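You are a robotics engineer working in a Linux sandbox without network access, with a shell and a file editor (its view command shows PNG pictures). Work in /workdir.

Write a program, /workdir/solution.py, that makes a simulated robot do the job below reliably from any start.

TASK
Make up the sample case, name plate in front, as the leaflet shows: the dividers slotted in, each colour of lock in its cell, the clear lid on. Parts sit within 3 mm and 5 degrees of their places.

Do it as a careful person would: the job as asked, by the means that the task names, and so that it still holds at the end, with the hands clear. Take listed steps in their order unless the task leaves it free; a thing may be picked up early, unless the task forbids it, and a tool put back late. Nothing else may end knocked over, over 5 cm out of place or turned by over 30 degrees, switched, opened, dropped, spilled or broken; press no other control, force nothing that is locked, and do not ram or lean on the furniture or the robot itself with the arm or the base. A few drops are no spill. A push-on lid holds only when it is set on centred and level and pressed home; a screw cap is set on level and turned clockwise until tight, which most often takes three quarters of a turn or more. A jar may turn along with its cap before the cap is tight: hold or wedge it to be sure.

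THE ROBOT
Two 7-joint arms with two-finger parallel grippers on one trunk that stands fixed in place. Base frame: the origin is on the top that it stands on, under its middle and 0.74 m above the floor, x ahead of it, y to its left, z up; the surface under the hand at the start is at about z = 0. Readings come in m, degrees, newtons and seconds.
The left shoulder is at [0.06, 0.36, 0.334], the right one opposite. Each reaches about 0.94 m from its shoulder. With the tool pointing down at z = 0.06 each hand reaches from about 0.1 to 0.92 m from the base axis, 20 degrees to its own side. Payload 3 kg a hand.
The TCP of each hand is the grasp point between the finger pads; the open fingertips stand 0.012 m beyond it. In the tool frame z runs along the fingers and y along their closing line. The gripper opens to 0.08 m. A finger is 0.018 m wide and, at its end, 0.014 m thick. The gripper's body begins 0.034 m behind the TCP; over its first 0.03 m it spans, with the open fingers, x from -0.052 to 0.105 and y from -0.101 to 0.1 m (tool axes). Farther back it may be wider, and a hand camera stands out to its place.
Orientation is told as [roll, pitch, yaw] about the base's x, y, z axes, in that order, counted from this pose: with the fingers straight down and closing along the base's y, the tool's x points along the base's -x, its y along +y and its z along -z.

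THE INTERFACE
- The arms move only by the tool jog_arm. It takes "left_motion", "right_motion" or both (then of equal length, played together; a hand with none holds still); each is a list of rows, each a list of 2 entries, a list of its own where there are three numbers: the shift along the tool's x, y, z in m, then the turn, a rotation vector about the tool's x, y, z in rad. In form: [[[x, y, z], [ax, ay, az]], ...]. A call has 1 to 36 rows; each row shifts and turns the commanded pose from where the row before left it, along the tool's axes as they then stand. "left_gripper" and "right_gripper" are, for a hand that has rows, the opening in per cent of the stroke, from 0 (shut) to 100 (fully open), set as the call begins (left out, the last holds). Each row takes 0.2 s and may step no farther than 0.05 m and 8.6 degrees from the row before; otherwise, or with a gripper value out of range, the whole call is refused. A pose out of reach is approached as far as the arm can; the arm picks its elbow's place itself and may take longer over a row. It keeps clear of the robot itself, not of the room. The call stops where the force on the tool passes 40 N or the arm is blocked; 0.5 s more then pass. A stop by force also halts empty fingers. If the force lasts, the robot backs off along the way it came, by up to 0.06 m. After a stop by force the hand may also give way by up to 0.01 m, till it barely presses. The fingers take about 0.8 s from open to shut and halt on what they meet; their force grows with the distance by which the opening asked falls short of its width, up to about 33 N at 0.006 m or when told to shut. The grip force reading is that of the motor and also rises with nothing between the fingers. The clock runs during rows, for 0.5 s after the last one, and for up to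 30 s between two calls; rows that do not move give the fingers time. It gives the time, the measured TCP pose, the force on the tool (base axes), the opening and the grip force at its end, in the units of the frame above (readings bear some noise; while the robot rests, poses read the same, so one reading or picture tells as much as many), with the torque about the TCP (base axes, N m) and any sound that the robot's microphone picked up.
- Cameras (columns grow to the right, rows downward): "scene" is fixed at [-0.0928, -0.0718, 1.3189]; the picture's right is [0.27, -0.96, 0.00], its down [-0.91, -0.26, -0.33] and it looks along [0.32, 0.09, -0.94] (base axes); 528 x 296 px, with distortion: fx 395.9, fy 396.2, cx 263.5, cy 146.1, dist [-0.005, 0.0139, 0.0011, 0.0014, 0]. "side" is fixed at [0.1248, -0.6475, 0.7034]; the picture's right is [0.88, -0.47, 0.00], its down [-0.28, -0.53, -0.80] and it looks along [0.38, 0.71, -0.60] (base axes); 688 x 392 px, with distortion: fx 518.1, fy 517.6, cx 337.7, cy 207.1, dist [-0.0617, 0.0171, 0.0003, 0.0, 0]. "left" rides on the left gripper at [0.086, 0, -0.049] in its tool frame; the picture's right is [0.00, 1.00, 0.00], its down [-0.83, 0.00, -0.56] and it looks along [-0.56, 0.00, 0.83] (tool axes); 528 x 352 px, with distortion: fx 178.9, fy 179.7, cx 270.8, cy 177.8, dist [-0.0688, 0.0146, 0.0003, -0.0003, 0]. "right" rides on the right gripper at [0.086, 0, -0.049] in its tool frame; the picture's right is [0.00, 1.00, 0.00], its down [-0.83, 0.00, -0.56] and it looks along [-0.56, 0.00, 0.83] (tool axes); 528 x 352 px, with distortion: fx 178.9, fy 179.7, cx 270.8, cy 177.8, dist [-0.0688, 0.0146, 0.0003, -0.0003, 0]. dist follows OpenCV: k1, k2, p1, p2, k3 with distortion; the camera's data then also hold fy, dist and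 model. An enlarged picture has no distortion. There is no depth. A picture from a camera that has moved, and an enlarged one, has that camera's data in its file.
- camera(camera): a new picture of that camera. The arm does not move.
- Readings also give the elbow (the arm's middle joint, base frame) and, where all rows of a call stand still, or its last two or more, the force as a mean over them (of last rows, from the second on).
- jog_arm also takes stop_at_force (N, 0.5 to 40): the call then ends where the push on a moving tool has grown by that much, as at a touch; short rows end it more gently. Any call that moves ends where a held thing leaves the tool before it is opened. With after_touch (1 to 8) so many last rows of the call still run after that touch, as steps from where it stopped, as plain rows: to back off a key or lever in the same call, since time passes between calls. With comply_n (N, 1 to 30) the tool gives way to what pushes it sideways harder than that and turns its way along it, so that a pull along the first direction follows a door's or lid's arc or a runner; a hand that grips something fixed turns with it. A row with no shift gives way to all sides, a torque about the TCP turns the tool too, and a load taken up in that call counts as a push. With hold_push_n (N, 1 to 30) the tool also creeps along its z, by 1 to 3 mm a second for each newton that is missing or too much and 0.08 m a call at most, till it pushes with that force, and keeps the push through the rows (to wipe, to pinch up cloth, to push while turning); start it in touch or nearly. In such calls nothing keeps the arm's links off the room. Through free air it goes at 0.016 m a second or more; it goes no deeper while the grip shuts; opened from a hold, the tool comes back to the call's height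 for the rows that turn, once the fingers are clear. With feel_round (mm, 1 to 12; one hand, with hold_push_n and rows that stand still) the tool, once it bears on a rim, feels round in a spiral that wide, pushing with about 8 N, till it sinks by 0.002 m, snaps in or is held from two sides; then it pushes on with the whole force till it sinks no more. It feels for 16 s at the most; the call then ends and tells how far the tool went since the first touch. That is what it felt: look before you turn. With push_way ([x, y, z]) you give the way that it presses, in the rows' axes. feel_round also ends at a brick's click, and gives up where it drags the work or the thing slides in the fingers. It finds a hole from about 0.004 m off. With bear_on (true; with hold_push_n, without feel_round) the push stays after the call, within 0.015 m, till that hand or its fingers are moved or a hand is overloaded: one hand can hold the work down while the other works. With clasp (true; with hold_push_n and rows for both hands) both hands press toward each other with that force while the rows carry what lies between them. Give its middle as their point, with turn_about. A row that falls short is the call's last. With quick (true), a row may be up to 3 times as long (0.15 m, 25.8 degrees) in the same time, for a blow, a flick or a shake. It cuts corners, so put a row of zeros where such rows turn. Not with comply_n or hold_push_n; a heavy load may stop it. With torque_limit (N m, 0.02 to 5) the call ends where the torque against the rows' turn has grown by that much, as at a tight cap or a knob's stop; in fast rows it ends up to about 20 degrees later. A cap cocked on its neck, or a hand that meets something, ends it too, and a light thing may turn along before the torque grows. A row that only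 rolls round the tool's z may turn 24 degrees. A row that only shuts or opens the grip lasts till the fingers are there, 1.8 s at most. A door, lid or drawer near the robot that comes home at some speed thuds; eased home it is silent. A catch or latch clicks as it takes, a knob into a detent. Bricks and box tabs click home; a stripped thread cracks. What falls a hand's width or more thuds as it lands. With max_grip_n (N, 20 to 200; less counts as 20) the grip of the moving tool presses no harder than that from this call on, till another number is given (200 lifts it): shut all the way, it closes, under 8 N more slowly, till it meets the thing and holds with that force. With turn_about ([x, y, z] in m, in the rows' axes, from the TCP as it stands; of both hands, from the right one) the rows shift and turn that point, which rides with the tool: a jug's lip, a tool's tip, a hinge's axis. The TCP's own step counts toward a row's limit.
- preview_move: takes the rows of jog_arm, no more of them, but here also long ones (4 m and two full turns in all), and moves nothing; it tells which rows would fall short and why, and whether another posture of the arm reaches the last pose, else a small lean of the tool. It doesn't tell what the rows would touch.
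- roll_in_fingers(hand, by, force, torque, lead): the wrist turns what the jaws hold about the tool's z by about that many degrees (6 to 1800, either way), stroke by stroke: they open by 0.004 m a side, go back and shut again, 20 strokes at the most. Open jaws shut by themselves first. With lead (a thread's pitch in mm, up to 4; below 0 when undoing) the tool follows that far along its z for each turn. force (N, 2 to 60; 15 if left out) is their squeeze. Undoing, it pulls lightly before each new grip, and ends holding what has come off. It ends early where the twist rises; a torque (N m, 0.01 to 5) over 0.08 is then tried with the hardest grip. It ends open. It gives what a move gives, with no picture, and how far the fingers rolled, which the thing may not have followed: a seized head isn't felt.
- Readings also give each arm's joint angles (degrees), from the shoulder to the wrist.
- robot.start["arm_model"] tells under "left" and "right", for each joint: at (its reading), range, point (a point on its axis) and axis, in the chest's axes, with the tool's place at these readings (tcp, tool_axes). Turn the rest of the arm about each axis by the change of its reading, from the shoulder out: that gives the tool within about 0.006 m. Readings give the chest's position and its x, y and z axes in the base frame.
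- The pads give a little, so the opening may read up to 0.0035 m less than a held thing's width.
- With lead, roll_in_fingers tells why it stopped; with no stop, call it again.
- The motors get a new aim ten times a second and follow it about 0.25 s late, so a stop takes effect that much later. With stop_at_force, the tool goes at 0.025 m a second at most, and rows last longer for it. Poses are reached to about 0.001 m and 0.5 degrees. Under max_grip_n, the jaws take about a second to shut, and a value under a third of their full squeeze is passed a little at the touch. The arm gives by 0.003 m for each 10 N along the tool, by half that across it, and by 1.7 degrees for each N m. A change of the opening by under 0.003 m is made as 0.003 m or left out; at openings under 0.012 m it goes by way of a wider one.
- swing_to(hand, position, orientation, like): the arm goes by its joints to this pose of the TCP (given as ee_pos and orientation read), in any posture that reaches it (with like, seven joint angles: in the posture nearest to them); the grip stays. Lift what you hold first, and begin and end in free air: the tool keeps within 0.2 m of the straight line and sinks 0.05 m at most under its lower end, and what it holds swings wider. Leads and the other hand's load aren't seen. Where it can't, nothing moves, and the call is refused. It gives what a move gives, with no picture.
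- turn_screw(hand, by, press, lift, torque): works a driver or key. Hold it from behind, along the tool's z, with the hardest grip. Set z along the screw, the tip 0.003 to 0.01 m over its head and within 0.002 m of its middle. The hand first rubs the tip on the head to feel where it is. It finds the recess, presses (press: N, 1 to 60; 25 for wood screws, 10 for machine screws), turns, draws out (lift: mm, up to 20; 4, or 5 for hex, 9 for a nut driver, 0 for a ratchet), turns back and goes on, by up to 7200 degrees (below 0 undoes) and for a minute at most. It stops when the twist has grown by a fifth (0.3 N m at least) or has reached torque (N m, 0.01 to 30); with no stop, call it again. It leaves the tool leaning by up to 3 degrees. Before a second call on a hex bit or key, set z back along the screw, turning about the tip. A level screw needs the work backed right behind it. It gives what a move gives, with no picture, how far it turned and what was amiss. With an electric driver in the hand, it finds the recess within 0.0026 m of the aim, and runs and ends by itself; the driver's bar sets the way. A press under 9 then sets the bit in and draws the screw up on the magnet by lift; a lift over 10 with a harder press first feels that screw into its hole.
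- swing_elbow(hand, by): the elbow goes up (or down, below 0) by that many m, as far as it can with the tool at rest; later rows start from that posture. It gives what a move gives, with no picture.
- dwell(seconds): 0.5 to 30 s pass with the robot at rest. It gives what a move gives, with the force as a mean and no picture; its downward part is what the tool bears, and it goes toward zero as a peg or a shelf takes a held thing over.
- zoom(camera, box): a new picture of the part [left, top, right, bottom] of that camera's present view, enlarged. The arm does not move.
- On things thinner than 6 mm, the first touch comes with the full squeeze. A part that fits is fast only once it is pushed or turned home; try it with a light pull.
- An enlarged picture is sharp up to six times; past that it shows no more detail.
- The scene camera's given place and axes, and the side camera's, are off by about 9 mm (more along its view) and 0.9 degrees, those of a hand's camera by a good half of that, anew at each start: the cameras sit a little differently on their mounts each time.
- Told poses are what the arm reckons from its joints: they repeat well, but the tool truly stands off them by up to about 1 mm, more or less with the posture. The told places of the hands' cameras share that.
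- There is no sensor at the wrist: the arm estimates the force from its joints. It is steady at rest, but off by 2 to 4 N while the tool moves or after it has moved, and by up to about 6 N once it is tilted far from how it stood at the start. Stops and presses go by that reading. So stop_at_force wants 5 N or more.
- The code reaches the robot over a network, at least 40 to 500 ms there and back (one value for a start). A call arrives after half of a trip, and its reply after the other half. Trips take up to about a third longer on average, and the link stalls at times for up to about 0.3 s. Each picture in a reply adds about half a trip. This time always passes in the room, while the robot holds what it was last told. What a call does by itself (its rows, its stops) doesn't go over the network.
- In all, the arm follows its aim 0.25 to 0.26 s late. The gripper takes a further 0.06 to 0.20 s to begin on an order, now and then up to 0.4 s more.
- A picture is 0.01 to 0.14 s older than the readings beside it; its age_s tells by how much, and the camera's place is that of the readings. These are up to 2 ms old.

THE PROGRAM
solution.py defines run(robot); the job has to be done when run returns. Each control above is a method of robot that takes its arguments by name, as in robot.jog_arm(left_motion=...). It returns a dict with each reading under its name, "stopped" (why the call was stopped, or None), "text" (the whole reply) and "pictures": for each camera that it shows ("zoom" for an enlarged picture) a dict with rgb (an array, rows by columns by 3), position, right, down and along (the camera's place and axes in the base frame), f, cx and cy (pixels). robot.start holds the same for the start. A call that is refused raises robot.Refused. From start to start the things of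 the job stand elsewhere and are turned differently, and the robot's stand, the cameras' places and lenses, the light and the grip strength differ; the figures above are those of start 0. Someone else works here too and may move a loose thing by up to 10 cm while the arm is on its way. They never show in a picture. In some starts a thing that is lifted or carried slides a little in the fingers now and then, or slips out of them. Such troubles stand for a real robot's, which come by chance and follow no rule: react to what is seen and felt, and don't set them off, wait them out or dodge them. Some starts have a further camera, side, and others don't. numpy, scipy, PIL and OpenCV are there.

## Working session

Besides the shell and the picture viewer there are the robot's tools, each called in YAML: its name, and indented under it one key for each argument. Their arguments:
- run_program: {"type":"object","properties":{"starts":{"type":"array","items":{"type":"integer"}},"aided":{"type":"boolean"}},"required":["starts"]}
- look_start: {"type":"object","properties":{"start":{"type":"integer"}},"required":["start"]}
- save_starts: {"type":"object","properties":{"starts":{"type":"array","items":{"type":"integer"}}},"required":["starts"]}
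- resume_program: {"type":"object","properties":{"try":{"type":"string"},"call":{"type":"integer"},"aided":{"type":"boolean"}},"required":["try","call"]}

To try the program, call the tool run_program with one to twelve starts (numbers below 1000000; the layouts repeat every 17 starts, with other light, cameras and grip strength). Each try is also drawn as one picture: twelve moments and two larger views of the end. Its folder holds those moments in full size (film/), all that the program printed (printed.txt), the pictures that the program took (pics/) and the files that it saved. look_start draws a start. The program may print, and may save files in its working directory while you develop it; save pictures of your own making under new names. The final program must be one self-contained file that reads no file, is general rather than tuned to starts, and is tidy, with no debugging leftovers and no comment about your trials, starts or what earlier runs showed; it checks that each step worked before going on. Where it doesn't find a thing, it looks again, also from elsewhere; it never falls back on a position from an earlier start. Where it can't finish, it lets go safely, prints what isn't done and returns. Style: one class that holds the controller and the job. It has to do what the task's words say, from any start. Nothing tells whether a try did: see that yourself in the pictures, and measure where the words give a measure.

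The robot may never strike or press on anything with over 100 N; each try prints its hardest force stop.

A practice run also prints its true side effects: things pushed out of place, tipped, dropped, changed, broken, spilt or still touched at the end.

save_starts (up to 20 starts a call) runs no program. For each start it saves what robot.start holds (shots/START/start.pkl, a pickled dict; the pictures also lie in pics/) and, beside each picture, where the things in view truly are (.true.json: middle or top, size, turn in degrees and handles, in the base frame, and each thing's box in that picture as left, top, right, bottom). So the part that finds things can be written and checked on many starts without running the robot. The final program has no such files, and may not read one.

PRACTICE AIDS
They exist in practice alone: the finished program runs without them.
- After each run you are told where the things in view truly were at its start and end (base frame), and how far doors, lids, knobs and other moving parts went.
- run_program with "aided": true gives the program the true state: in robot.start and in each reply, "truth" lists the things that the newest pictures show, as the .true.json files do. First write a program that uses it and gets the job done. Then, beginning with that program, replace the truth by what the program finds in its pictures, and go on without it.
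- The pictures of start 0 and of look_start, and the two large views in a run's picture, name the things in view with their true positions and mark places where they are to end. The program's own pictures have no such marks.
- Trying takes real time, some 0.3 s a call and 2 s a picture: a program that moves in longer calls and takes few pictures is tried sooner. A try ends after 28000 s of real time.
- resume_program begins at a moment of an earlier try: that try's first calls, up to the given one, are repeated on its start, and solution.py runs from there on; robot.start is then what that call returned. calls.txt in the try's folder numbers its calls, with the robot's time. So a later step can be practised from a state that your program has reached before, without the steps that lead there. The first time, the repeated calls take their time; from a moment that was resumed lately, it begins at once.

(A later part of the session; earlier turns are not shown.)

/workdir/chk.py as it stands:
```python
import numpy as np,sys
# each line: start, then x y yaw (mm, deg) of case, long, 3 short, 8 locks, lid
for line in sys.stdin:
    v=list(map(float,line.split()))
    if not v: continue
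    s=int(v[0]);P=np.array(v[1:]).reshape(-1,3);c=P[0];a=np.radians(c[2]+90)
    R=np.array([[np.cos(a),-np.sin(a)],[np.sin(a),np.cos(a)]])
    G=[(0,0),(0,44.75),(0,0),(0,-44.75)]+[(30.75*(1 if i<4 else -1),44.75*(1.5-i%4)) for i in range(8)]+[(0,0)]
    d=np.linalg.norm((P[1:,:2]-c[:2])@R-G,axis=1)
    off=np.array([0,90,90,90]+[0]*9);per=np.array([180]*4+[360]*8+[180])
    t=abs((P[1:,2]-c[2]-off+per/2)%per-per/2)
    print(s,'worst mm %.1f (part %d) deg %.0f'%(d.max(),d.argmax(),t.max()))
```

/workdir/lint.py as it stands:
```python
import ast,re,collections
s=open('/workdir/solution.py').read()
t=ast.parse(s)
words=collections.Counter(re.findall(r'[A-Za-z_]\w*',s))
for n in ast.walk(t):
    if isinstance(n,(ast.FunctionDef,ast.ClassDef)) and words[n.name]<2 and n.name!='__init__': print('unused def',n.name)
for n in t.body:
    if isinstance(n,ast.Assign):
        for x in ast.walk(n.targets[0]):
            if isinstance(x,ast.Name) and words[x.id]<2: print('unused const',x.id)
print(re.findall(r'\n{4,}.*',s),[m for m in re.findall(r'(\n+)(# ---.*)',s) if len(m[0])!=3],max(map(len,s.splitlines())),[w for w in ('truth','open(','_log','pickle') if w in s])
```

View /workdir/runs/078_start179/film.png

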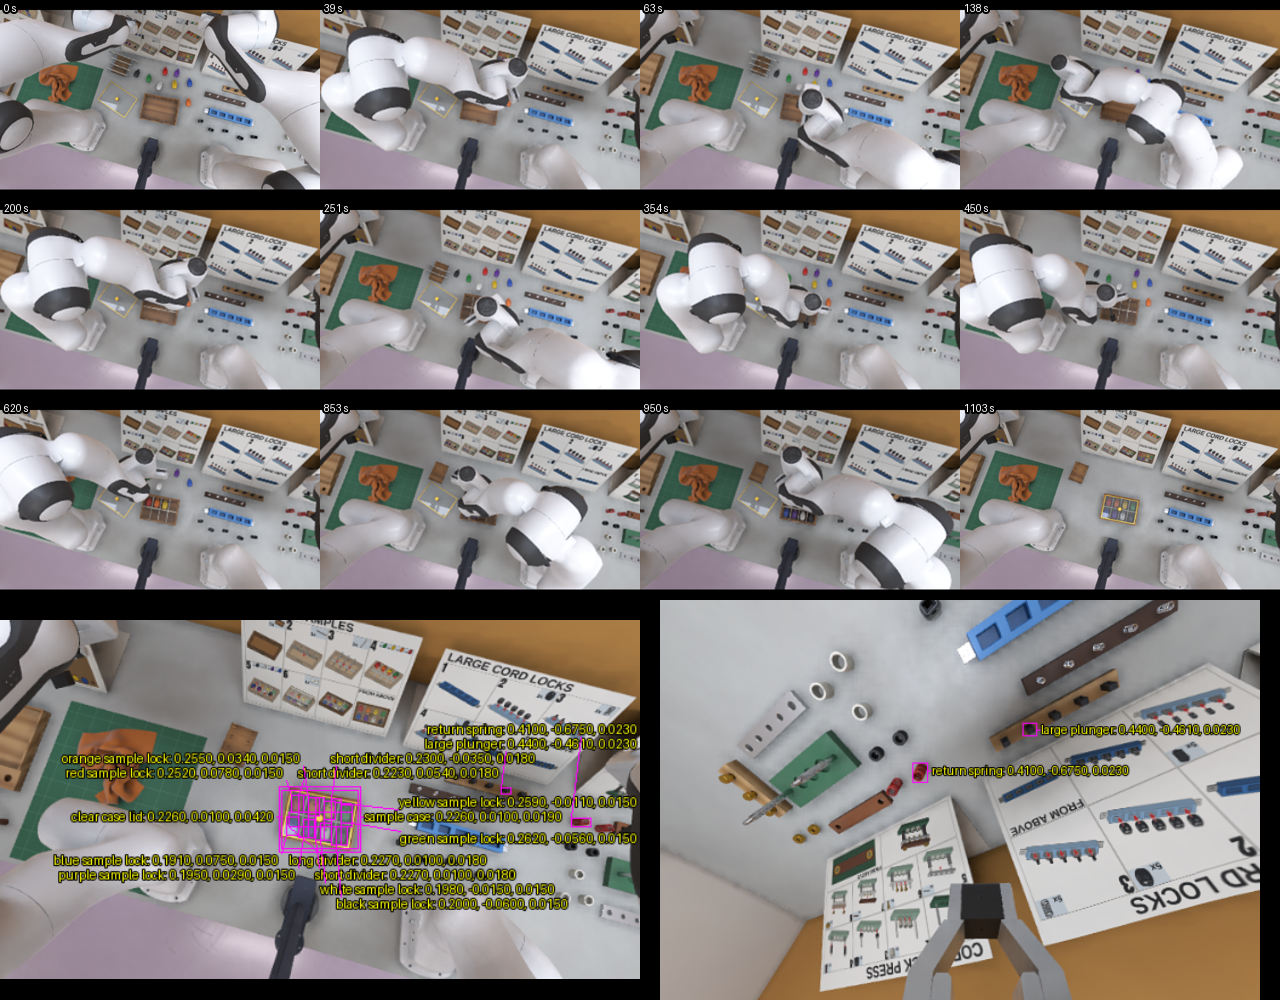

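run_program:
  starts: [184,185,186,187,188]

```text
start 184: the program ran to its end; ended at 1098 s after 445 calls; force stops 0; side effects: none; picture: runs/079_start184/film.png
truly, at the start (base frame, m): sample case middle [0.251, 0.062, 0.019], turned -95.0 degrees; long divider middle [0.492, 0.323, 0.017], turned -103.0 degrees; short divider middle [0.398, 0.345, 0.017], turned -103.0 degrees; short divider middle [0.429, 0.337, 0.017], turned -103.0 degrees; short divider middle [0.46, 0.33, 0.017], turned -103.0 degrees; red sample lock middle [0.502, 0.078, 0.009], turned -90.0 degrees; orange sample lock middle [0.316, -0.086, 0.009], turned -87.0 degrees; yellow sample lock middle [0.416, 0.019, 0.009], turned -75.0 degrees; green sample lock middle [0.425, 0.141, 0.009], turned -104.0 degrees; blue sample lock middle [0.418, -0.114, 0.009], turned -71.0 degrees; purple sample lock middle [0.498, -0.044, 0.009], turned -92.0 degrees; white sample lock middle [0.421, 0.077, 0.009], turned -85.0 degrees; black sample lock middle [0.414, 0.22, 0.009], turned -118.0 degrees; clear case lid middle [0.274, 0.334, 0.012], turned 103.0 degrees; sample leaflet middle [0.646, 0.149, 0.133], turned -89.0 degrees; divider holder middle [0.445, 0.334, 0.007], turned -103.0 degrees
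truly, at the end (base frame, m): sample case middle [0.251, 0.063, 0.019], turned -95.0 degrees; long divider middle [0.251, 0.062, 0.018], turned 85.0 degrees; short divider middle [0.255, 0.107, 0.018], turned 175.0 degrees; short divider middle [0.251, 0.062, 0.018], turned 175.0 degrees; short divider middle [0.248, 0.018, 0.018], turned 175.0 degrees; red sample lock middle [0.289, 0.126, 0.015], turned -95.0 degrees; orange sample lock middle [0.284, 0.081, 0.015], turned -97.0 degrees; yellow sample lock middle [0.28, 0.037, 0.015], turned -96.0 degrees; green sample lock middle [0.276, -0.007, 0.015], turned -96.0 degrees; blue sample lock middle [0.227, 0.133, 0.015], turned -96.0 degrees; purple sample lock middle [0.222, 0.088, 0.015], turned -96.0 degrees; white sample lock middle [0.218, 0.043, 0.015], turned -95.0 degrees; black sample lock middle [0.214, -0.002, 0.015], turned -96.0 degrees; clear case lid middle [0.252, 0.062, 0.042], turned 85.0 degrees; return spring middle [0.46, -0.625, 0.023], turned -90.0 degrees; return spring middle [0.46, -0.69, 0.023], turned -90.0 degrees
The case is made up.

start 185: the program ran to its end; ended at 1144 s after 596 calls; force stops 1, the hardest at 40 N; side effects: none; picture: runs/079_start185/film.png
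truly, at the start (base frame, m): sample case middle [0.295, 0.008, 0.019], turned -88.0 degrees; long divider middle [0.497, 0.321, 0.017], turned -87.0 degrees; short divider middle [0.401, 0.316, 0.017], turned -87.0 degrees; short divider middle [0.433, 0.318, 0.017], turned -87.0 degrees; short divider middle [0.465, 0.32, 0.017], turned -87.0 degrees; red sample lock middle [0.5, 0.081, 0.009], turned -86.0 degrees; orange sample lock middle [0.425, 0.018, 0.009], turned -84.0 degrees; yellow sample lock middle [0.503, -0.041, 0.009], turned -87.0 degrees; green sample lock middle [0.403, 0.191, 0.009], turned -85.0 degrees; blue sample lock middle [0.424, -0.061, 0.009], turned 32.0 degrees; purple sample lock middle [0.495, 0.009, 0.009], turned -103.0 degrees; white sample lock middle [0.428, 0.1, 0.009], turned -73.0 degrees; black sample lock middle [0.498, 0.186, 0.009], turned -97.0 degrees; clear case lid middle [0.268, 0.303, 0.012], turned -112.0 degrees; sample leaflet middle [0.639, 0.16, 0.133], turned -90.0 degrees; lock leaflet middle [0.639, -0.32, 0.133], turned -90.0 degrees
truly, at the end (base frame, m): sample case middle [0.294, 0.008, 0.019], turned -88.0 degrees; long divider middle [0.295, 0.008, 0.018], turned -88.0 degrees; short divider middle [0.294, 0.052, 0.018], turned 1.0 degrees; short divider middle [0.295, 0.008, 0.018], turned 1.0 degrees; short divider middle [0.296, -0.037, 0.018], turned 2.0 degrees; red sample lock middle [0.324, 0.076, 0.015], turned -88.0 degrees; orange sample lock middle [0.324, 0.031, 0.015], turned -89.0 degrees; yellow sample lock middle [0.326, -0.015, 0.015], turned -89.0 degrees; green sample lock middle [0.328, -0.059, 0.015], turned -89.0 degrees; blue sample lock middle [0.262, 0.074, 0.015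], turned -89.0 degrees; purple sample lock middle [0.263, 0.029, 0.015], turned -90.0 degrees; white sample lock middle [0.265, -0.015, 0.015], turned -88.0 degrees; black sample lock middle [0.266, -0.061, 0.015], turned -88.0 degrees; clear case lid middle [0.295, 0.008, 0.042], turned -88.0 degrees; return spring middle [0.46, -0.625, 0.023], turned -90.0 degrees; return spring middle [0.46, -0.69, 0.023], turned -90.0 degrees
The case is made up.

start 186: the program ran to its end; ended at 846 s after 409 calls; force stops 0; side effects: none; picture: runs/079_start186/film.png
truly, at the start (base frame, m): sample case middle [0.277, -0.08, 0.019], turned -84.0 degrees; long divider middle [0.465, 0.238, 0.017], turned -97.0 degrees; short divider middle [0.37, 0.25, 0.017], turned -97.0 degrees; short divider middle [0.402, 0.246, 0.017], turned -97.0 degrees; short divider middle [0.433, 0.242, 0.017], turned -97.0 degrees; red sample lock middle [0.503, -0.017, 0.009], turned -84.0 degrees; orange sample lock middle [0.433, -0.077, 0.009], turned -92.0 degrees; yellow sample lock middle [0.486, -0.215, 0.009], turned -119.0 degrees; green sample lock middle [0.382, 0.093, 0.009], turned -76.0 degrees; blue sample lock middle [0.397, -0.165, 0.009], turned -175.0 degrees; purple sample lock middle [0.47, -0.148, 0.009], turned -118.0 degrees; white sample lock middle [0.424, 0.009, 0.009], turned -101.0 degrees; black sample lock middle [0.47, 0.093, 0.009], turned -78.0 degrees; clear case lid middle [0.243, 0.193, 0.012], turned -74.0 degrees; sample leaflet middle [0.639, 0.06, 0.133], turned -90.0 degrees; lock leaflet middle [0.639, -0.42, 0.133], turned -90.0 degrees
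truly, at the end (base frame, m): sample case middle [0.276, -0.08, 0.019], turned -84.0 degrees; long divider middle [0.277, -0.08, 0.018], turned -84.0 degrees; short divider middle [0.272, -0.036, 0.018], turned -174.0 degrees; short divider middle [0.277, -0.08, 0.018], turned -174.0 degrees; short divider middle [0.282, -0.125, 0.018], turned -174.0 degrees; red sample lock middle [0.299, -0.01, 0.015], turned -84.0 degrees; orange sample lock middle [0.306, -0.055, 0.015], turned -84.0 degrees; yellow sample lock middle [0.309, -0.098, 0.015], turned -83.0 degrees; green sample lock middle [0.315, -0.144, 0.015], turned -84.0 degrees; blue sample lock middle [0.239, -0.017, 0.015], turned -84.0 degrees; purple sample lock middle [0.244, -0.061, 0.015], turned -84.0 degrees; white sample lock middle [0.249, -0.106, 0.015], turned -83.0 degrees; black sample lock middle [0.253, -0.15, 0.015], turned -84.0 degrees; clear case lid middle [0.278, -0.08, 0.042], turned -84.0 degrees; large spring middle [0.43, -0.467, 0.021], turned -90.0 degrees; large plunger middle [0.49, -0.511, 0.023], turned -90.0 degrees
The case is made up.

start 187: the program ran to its end; ended at 1002 s after 491 calls; force stops 0; side effects: none; picture: runs/079_start187/film.png
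truly, at the start (base frame, m): sample case middle [0.29, -0.077, 0.019], turned -104.0 degrees; long divider middle [0.488, 0.178, 0.017], turned -76.0 degrees; short divider middle [0.395, 0.155, 0.017], turned -76.0 degrees; short divider middle [0.426, 0.163, 0.017], turned -76.0 degrees; short divider middle [0.457, 0.17, 0.017], turned -76.0 degrees; red sample lock middle [0.5, -0.02, 0.009], turned -81.0 degrees; orange sample lock middle [0.426, -0.084, 0.009], turned -99.0 degrees; yellow sample lock middle [0.495, -0.176, 0.009], turned 24.0 degrees; green sample lock middle [0.427, 0.046, 0.009], turned 40.0 degrees; blue sample lock middle [0.426, -0.189, 0.009], turned -102.0 degrees; purple sample lock middle [0.5, -0.105, 0.009], turned -86.0 degrees; white sample lock middle [0.425, -0.017, 0.009], turned -81.0 degrees; black sample lock middle [0.495, 0.055, 0.009], turned -94.0 degrees; clear case lid middle [0.274, 0.222, 0.012], turned -75.0 degrees; large spring middle [0.43, -0.283, 0.021], turned -90.0 degrees; sample leaflet middle [0.639, 0.06, 0.133], turned -90.0 degrees
truly, at the end (base frame, m): sample case middle [0.29, -0.077, 0.019], turned -104.0 degrees; long divider middle [0.291, -0.078, 0.018], turned -104.0 degrees; short divider middle [0.302, -0.034, 0.018], turned 166.0 degrees; short divider middle [0.291, -0.077, 0.018], turned 166.0 degrees; short divider middle [0.28, -0.121, 0.018], turned 166.0 degrees; red sample lock middle [0.336, -0.019, 0.015], turned -104.0 degrees; orange sample lock middle [0.327, -0.063, 0.015], turned -104.0 degrees; yellow sample lock middle [0.315, -0.107, 0.015], turned -104.0 degrees; green sample lock middle [0.304, -0.15, 0.015], turned -104.0 degrees; blue sample lock middle [0.277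, -0.005, 0.015], turned -104.0 degrees; purple sample lock middle [0.266, -0.048, 0.015], turned -105.0 degrees; white sample lock middle [0.256, -0.091, 0.015], turned -104.0 degrees; black sample lock middle [0.244, -0.135, 0.015], turned -104.0 degrees; clear case lid middle [0.292, -0.077, 0.042], turned -104.0 degrees; large spring middle [0.43, -0.467, 0.021], turned -90.0 degrees; large plunger middle [0.49, -0.511, 0.023], turned -90.0 degrees
The case is made up.

start 188: the program ran to its end; ended at 905 s after 448 calls; force stops 0; side effects: none; picture: runs/079_start188/film.png
truly, at the start (base frame, m): sample case middle [0.264, -0.045, 0.019], turned -75.0 degrees; long divider middle [0.494, 0.172, 0.017], turned -100.0 degrees; short divider middle [0.399, 0.188, 0.017], turned -100.0 degrees; short divider middle [0.43, 0.183, 0.017], turned -100.0 degrees; short divider middle [0.462, 0.178, 0.017], turned -100.0 degrees; red sample lock middle [0.497, -0.031, 0.009], turned -85.0 degrees; orange sample lock middle [0.425, -0.079, 0.009], turned -95.0 degrees; yellow sample lock middle [0.467, -0.198, 0.009], turned -68.0 degrees; green sample lock middle [0.422, 0.081, 0.009], turned -87.0 degrees; blue sample lock middle [0.353, -0.206, 0.009], turned -69.0 degrees; purple sample lock middle [0.5, -0.127, 0.009], turned -127.0 degrees; white sample lock middle [0.399, -0.016, 0.009], turned -84.0 degrees; black sample lock middle [0.504, 0.037, 0.009], turned -117.0 degrees; clear case lid middle [0.233, 0.192, 0.012], turned -104.0 degrees; divider holder middle [0.446, 0.18, 0.007], turned -100.0 degrees; sample leaflet middle [0.649, 0.046, 0.133], turned -90.0 degrees
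truly, at the end (base frame, m): sample case middle [0.265, -0.045, 0.019], turned -76.0 degrees; long divider middle [0.265, -0.045, 0.018], turned -76.0 degrees; short divider middle [0.255, -0.001, 0.018], turned -165.0 degrees; short divider middle [0.265, -0.045, 0.018], turned -166.0 degrees; short divider middle [0.277, -0.088, 0.018], turned -166.0 degrees; red sample lock middle [0.278, 0.027, 0.015], turned -76.0 degrees; orange sample lock middle [0.289, -0.016, 0.015], turned -76.0 degrees; yellow sample lock middle [0.301, -0.059, 0.015], turned -75.0 degrees; green sample lock middle [0.311, -0.102, 0.015], turned -76.0 degrees; blue sample lock middle [0.218, 0.012, 0.015], turned -76.0 degrees; purple sample lock middle [0.229, -0.031, 0.015], turned -76.0 degrees; white sample lock middle [0.241, -0.075, 0.015], turned -76.0 degrees; black sample lock middle [0.252, -0.118, 0.015], turned -75.0 degrees; clear case lid middle [0.266, -0.045, 0.042], turned -75.0 degrees; large spring middle [0.43, -0.467, 0.021], turned -90.0 degrees; large plunger middle [0.49, -0.511, 0.023], turned -90.0 degrees
The case is made up.
```

```bash
cd /workdir && python3 chk.py <<'E'
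184 251 63 -95 251 62 85 255 107 175 251 62 175 248 18 175 289 126 -95 284 81 -97 280 37 -96 276 -7 -96 227 133 -96 222 88 -96 218 43 -95 214 -2 -96 252 62 85
185 294 8 -88 295 8 -88 294 52 1 295 8 1 296 -37 2 324 76 -88 324 31 -89 326 -15 -89 328 -59 -89 262 74 -89 263 29 -90 265 -15 -88 266 -61 -88 295 8 -88
186 276 -80 -84 277 -80 -84 272 -36 -174 277 -80 -174 282 -125 -174 299 -10 -84 306 -55 -84 309 -98 -83 315 -144 -84 239 -17 -84 244 -61 -84 249 -106 -83 253 -150 -84 278 -80 -84
187 290 -77 -104 291 -78 -104 302 -34 166 291 -77 166 280 -121 166 336 -19 -104 327 -63 -104 315 -107 -104 304 -150 -104 277 -5 -104 266 -48 -105 256 -91 -104 244 -135 -104 292 -77 -104
188 265 -45 -76 265 -45 -76 255 -1 -165 265 -45 -166 277 -88 -166 278 27 -76 289 -16 -76 301 -59 -75 311 -102 -76 218 12 -76 229 -31 -76 241 -75 -76 252 -118 -75 266 -45 -75
E
cmp solution.py cand_078.py && echo same; python3 lint.py; grep -c "^class " solution.py; grep -n "print(" solution.py; tail -3 solution.py
```

```text
184 worst mm 1.9 (part 4) deg 2
185 worst mm 1.8 (part 6) deg 2
186 worst mm 2.0 (part 12) deg 1
187 worst mm 2.0 (part 12) deg 1
188 worst mm 1.2 (part 3) deg 1
same
[] [] 100 []
1
1715:                print(f"{name}: {trouble}")
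1732:        print(f"Not done: {left_over}." if left_over else "The case is made up.")

def run(robot):
    SampleCaseJob(robot).run()
```

View /workdir/runs/079_start185/film.png

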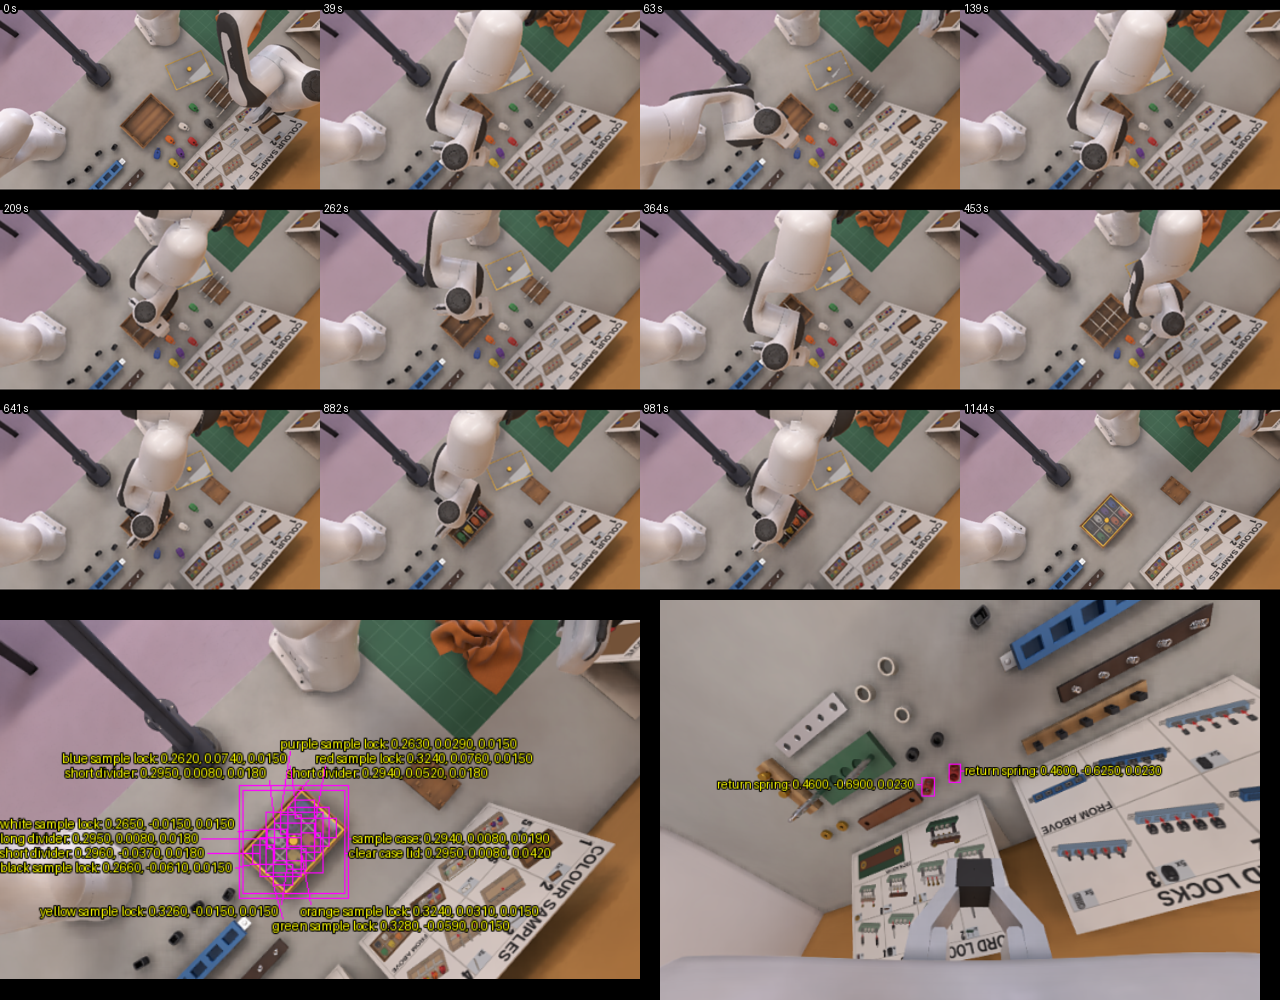

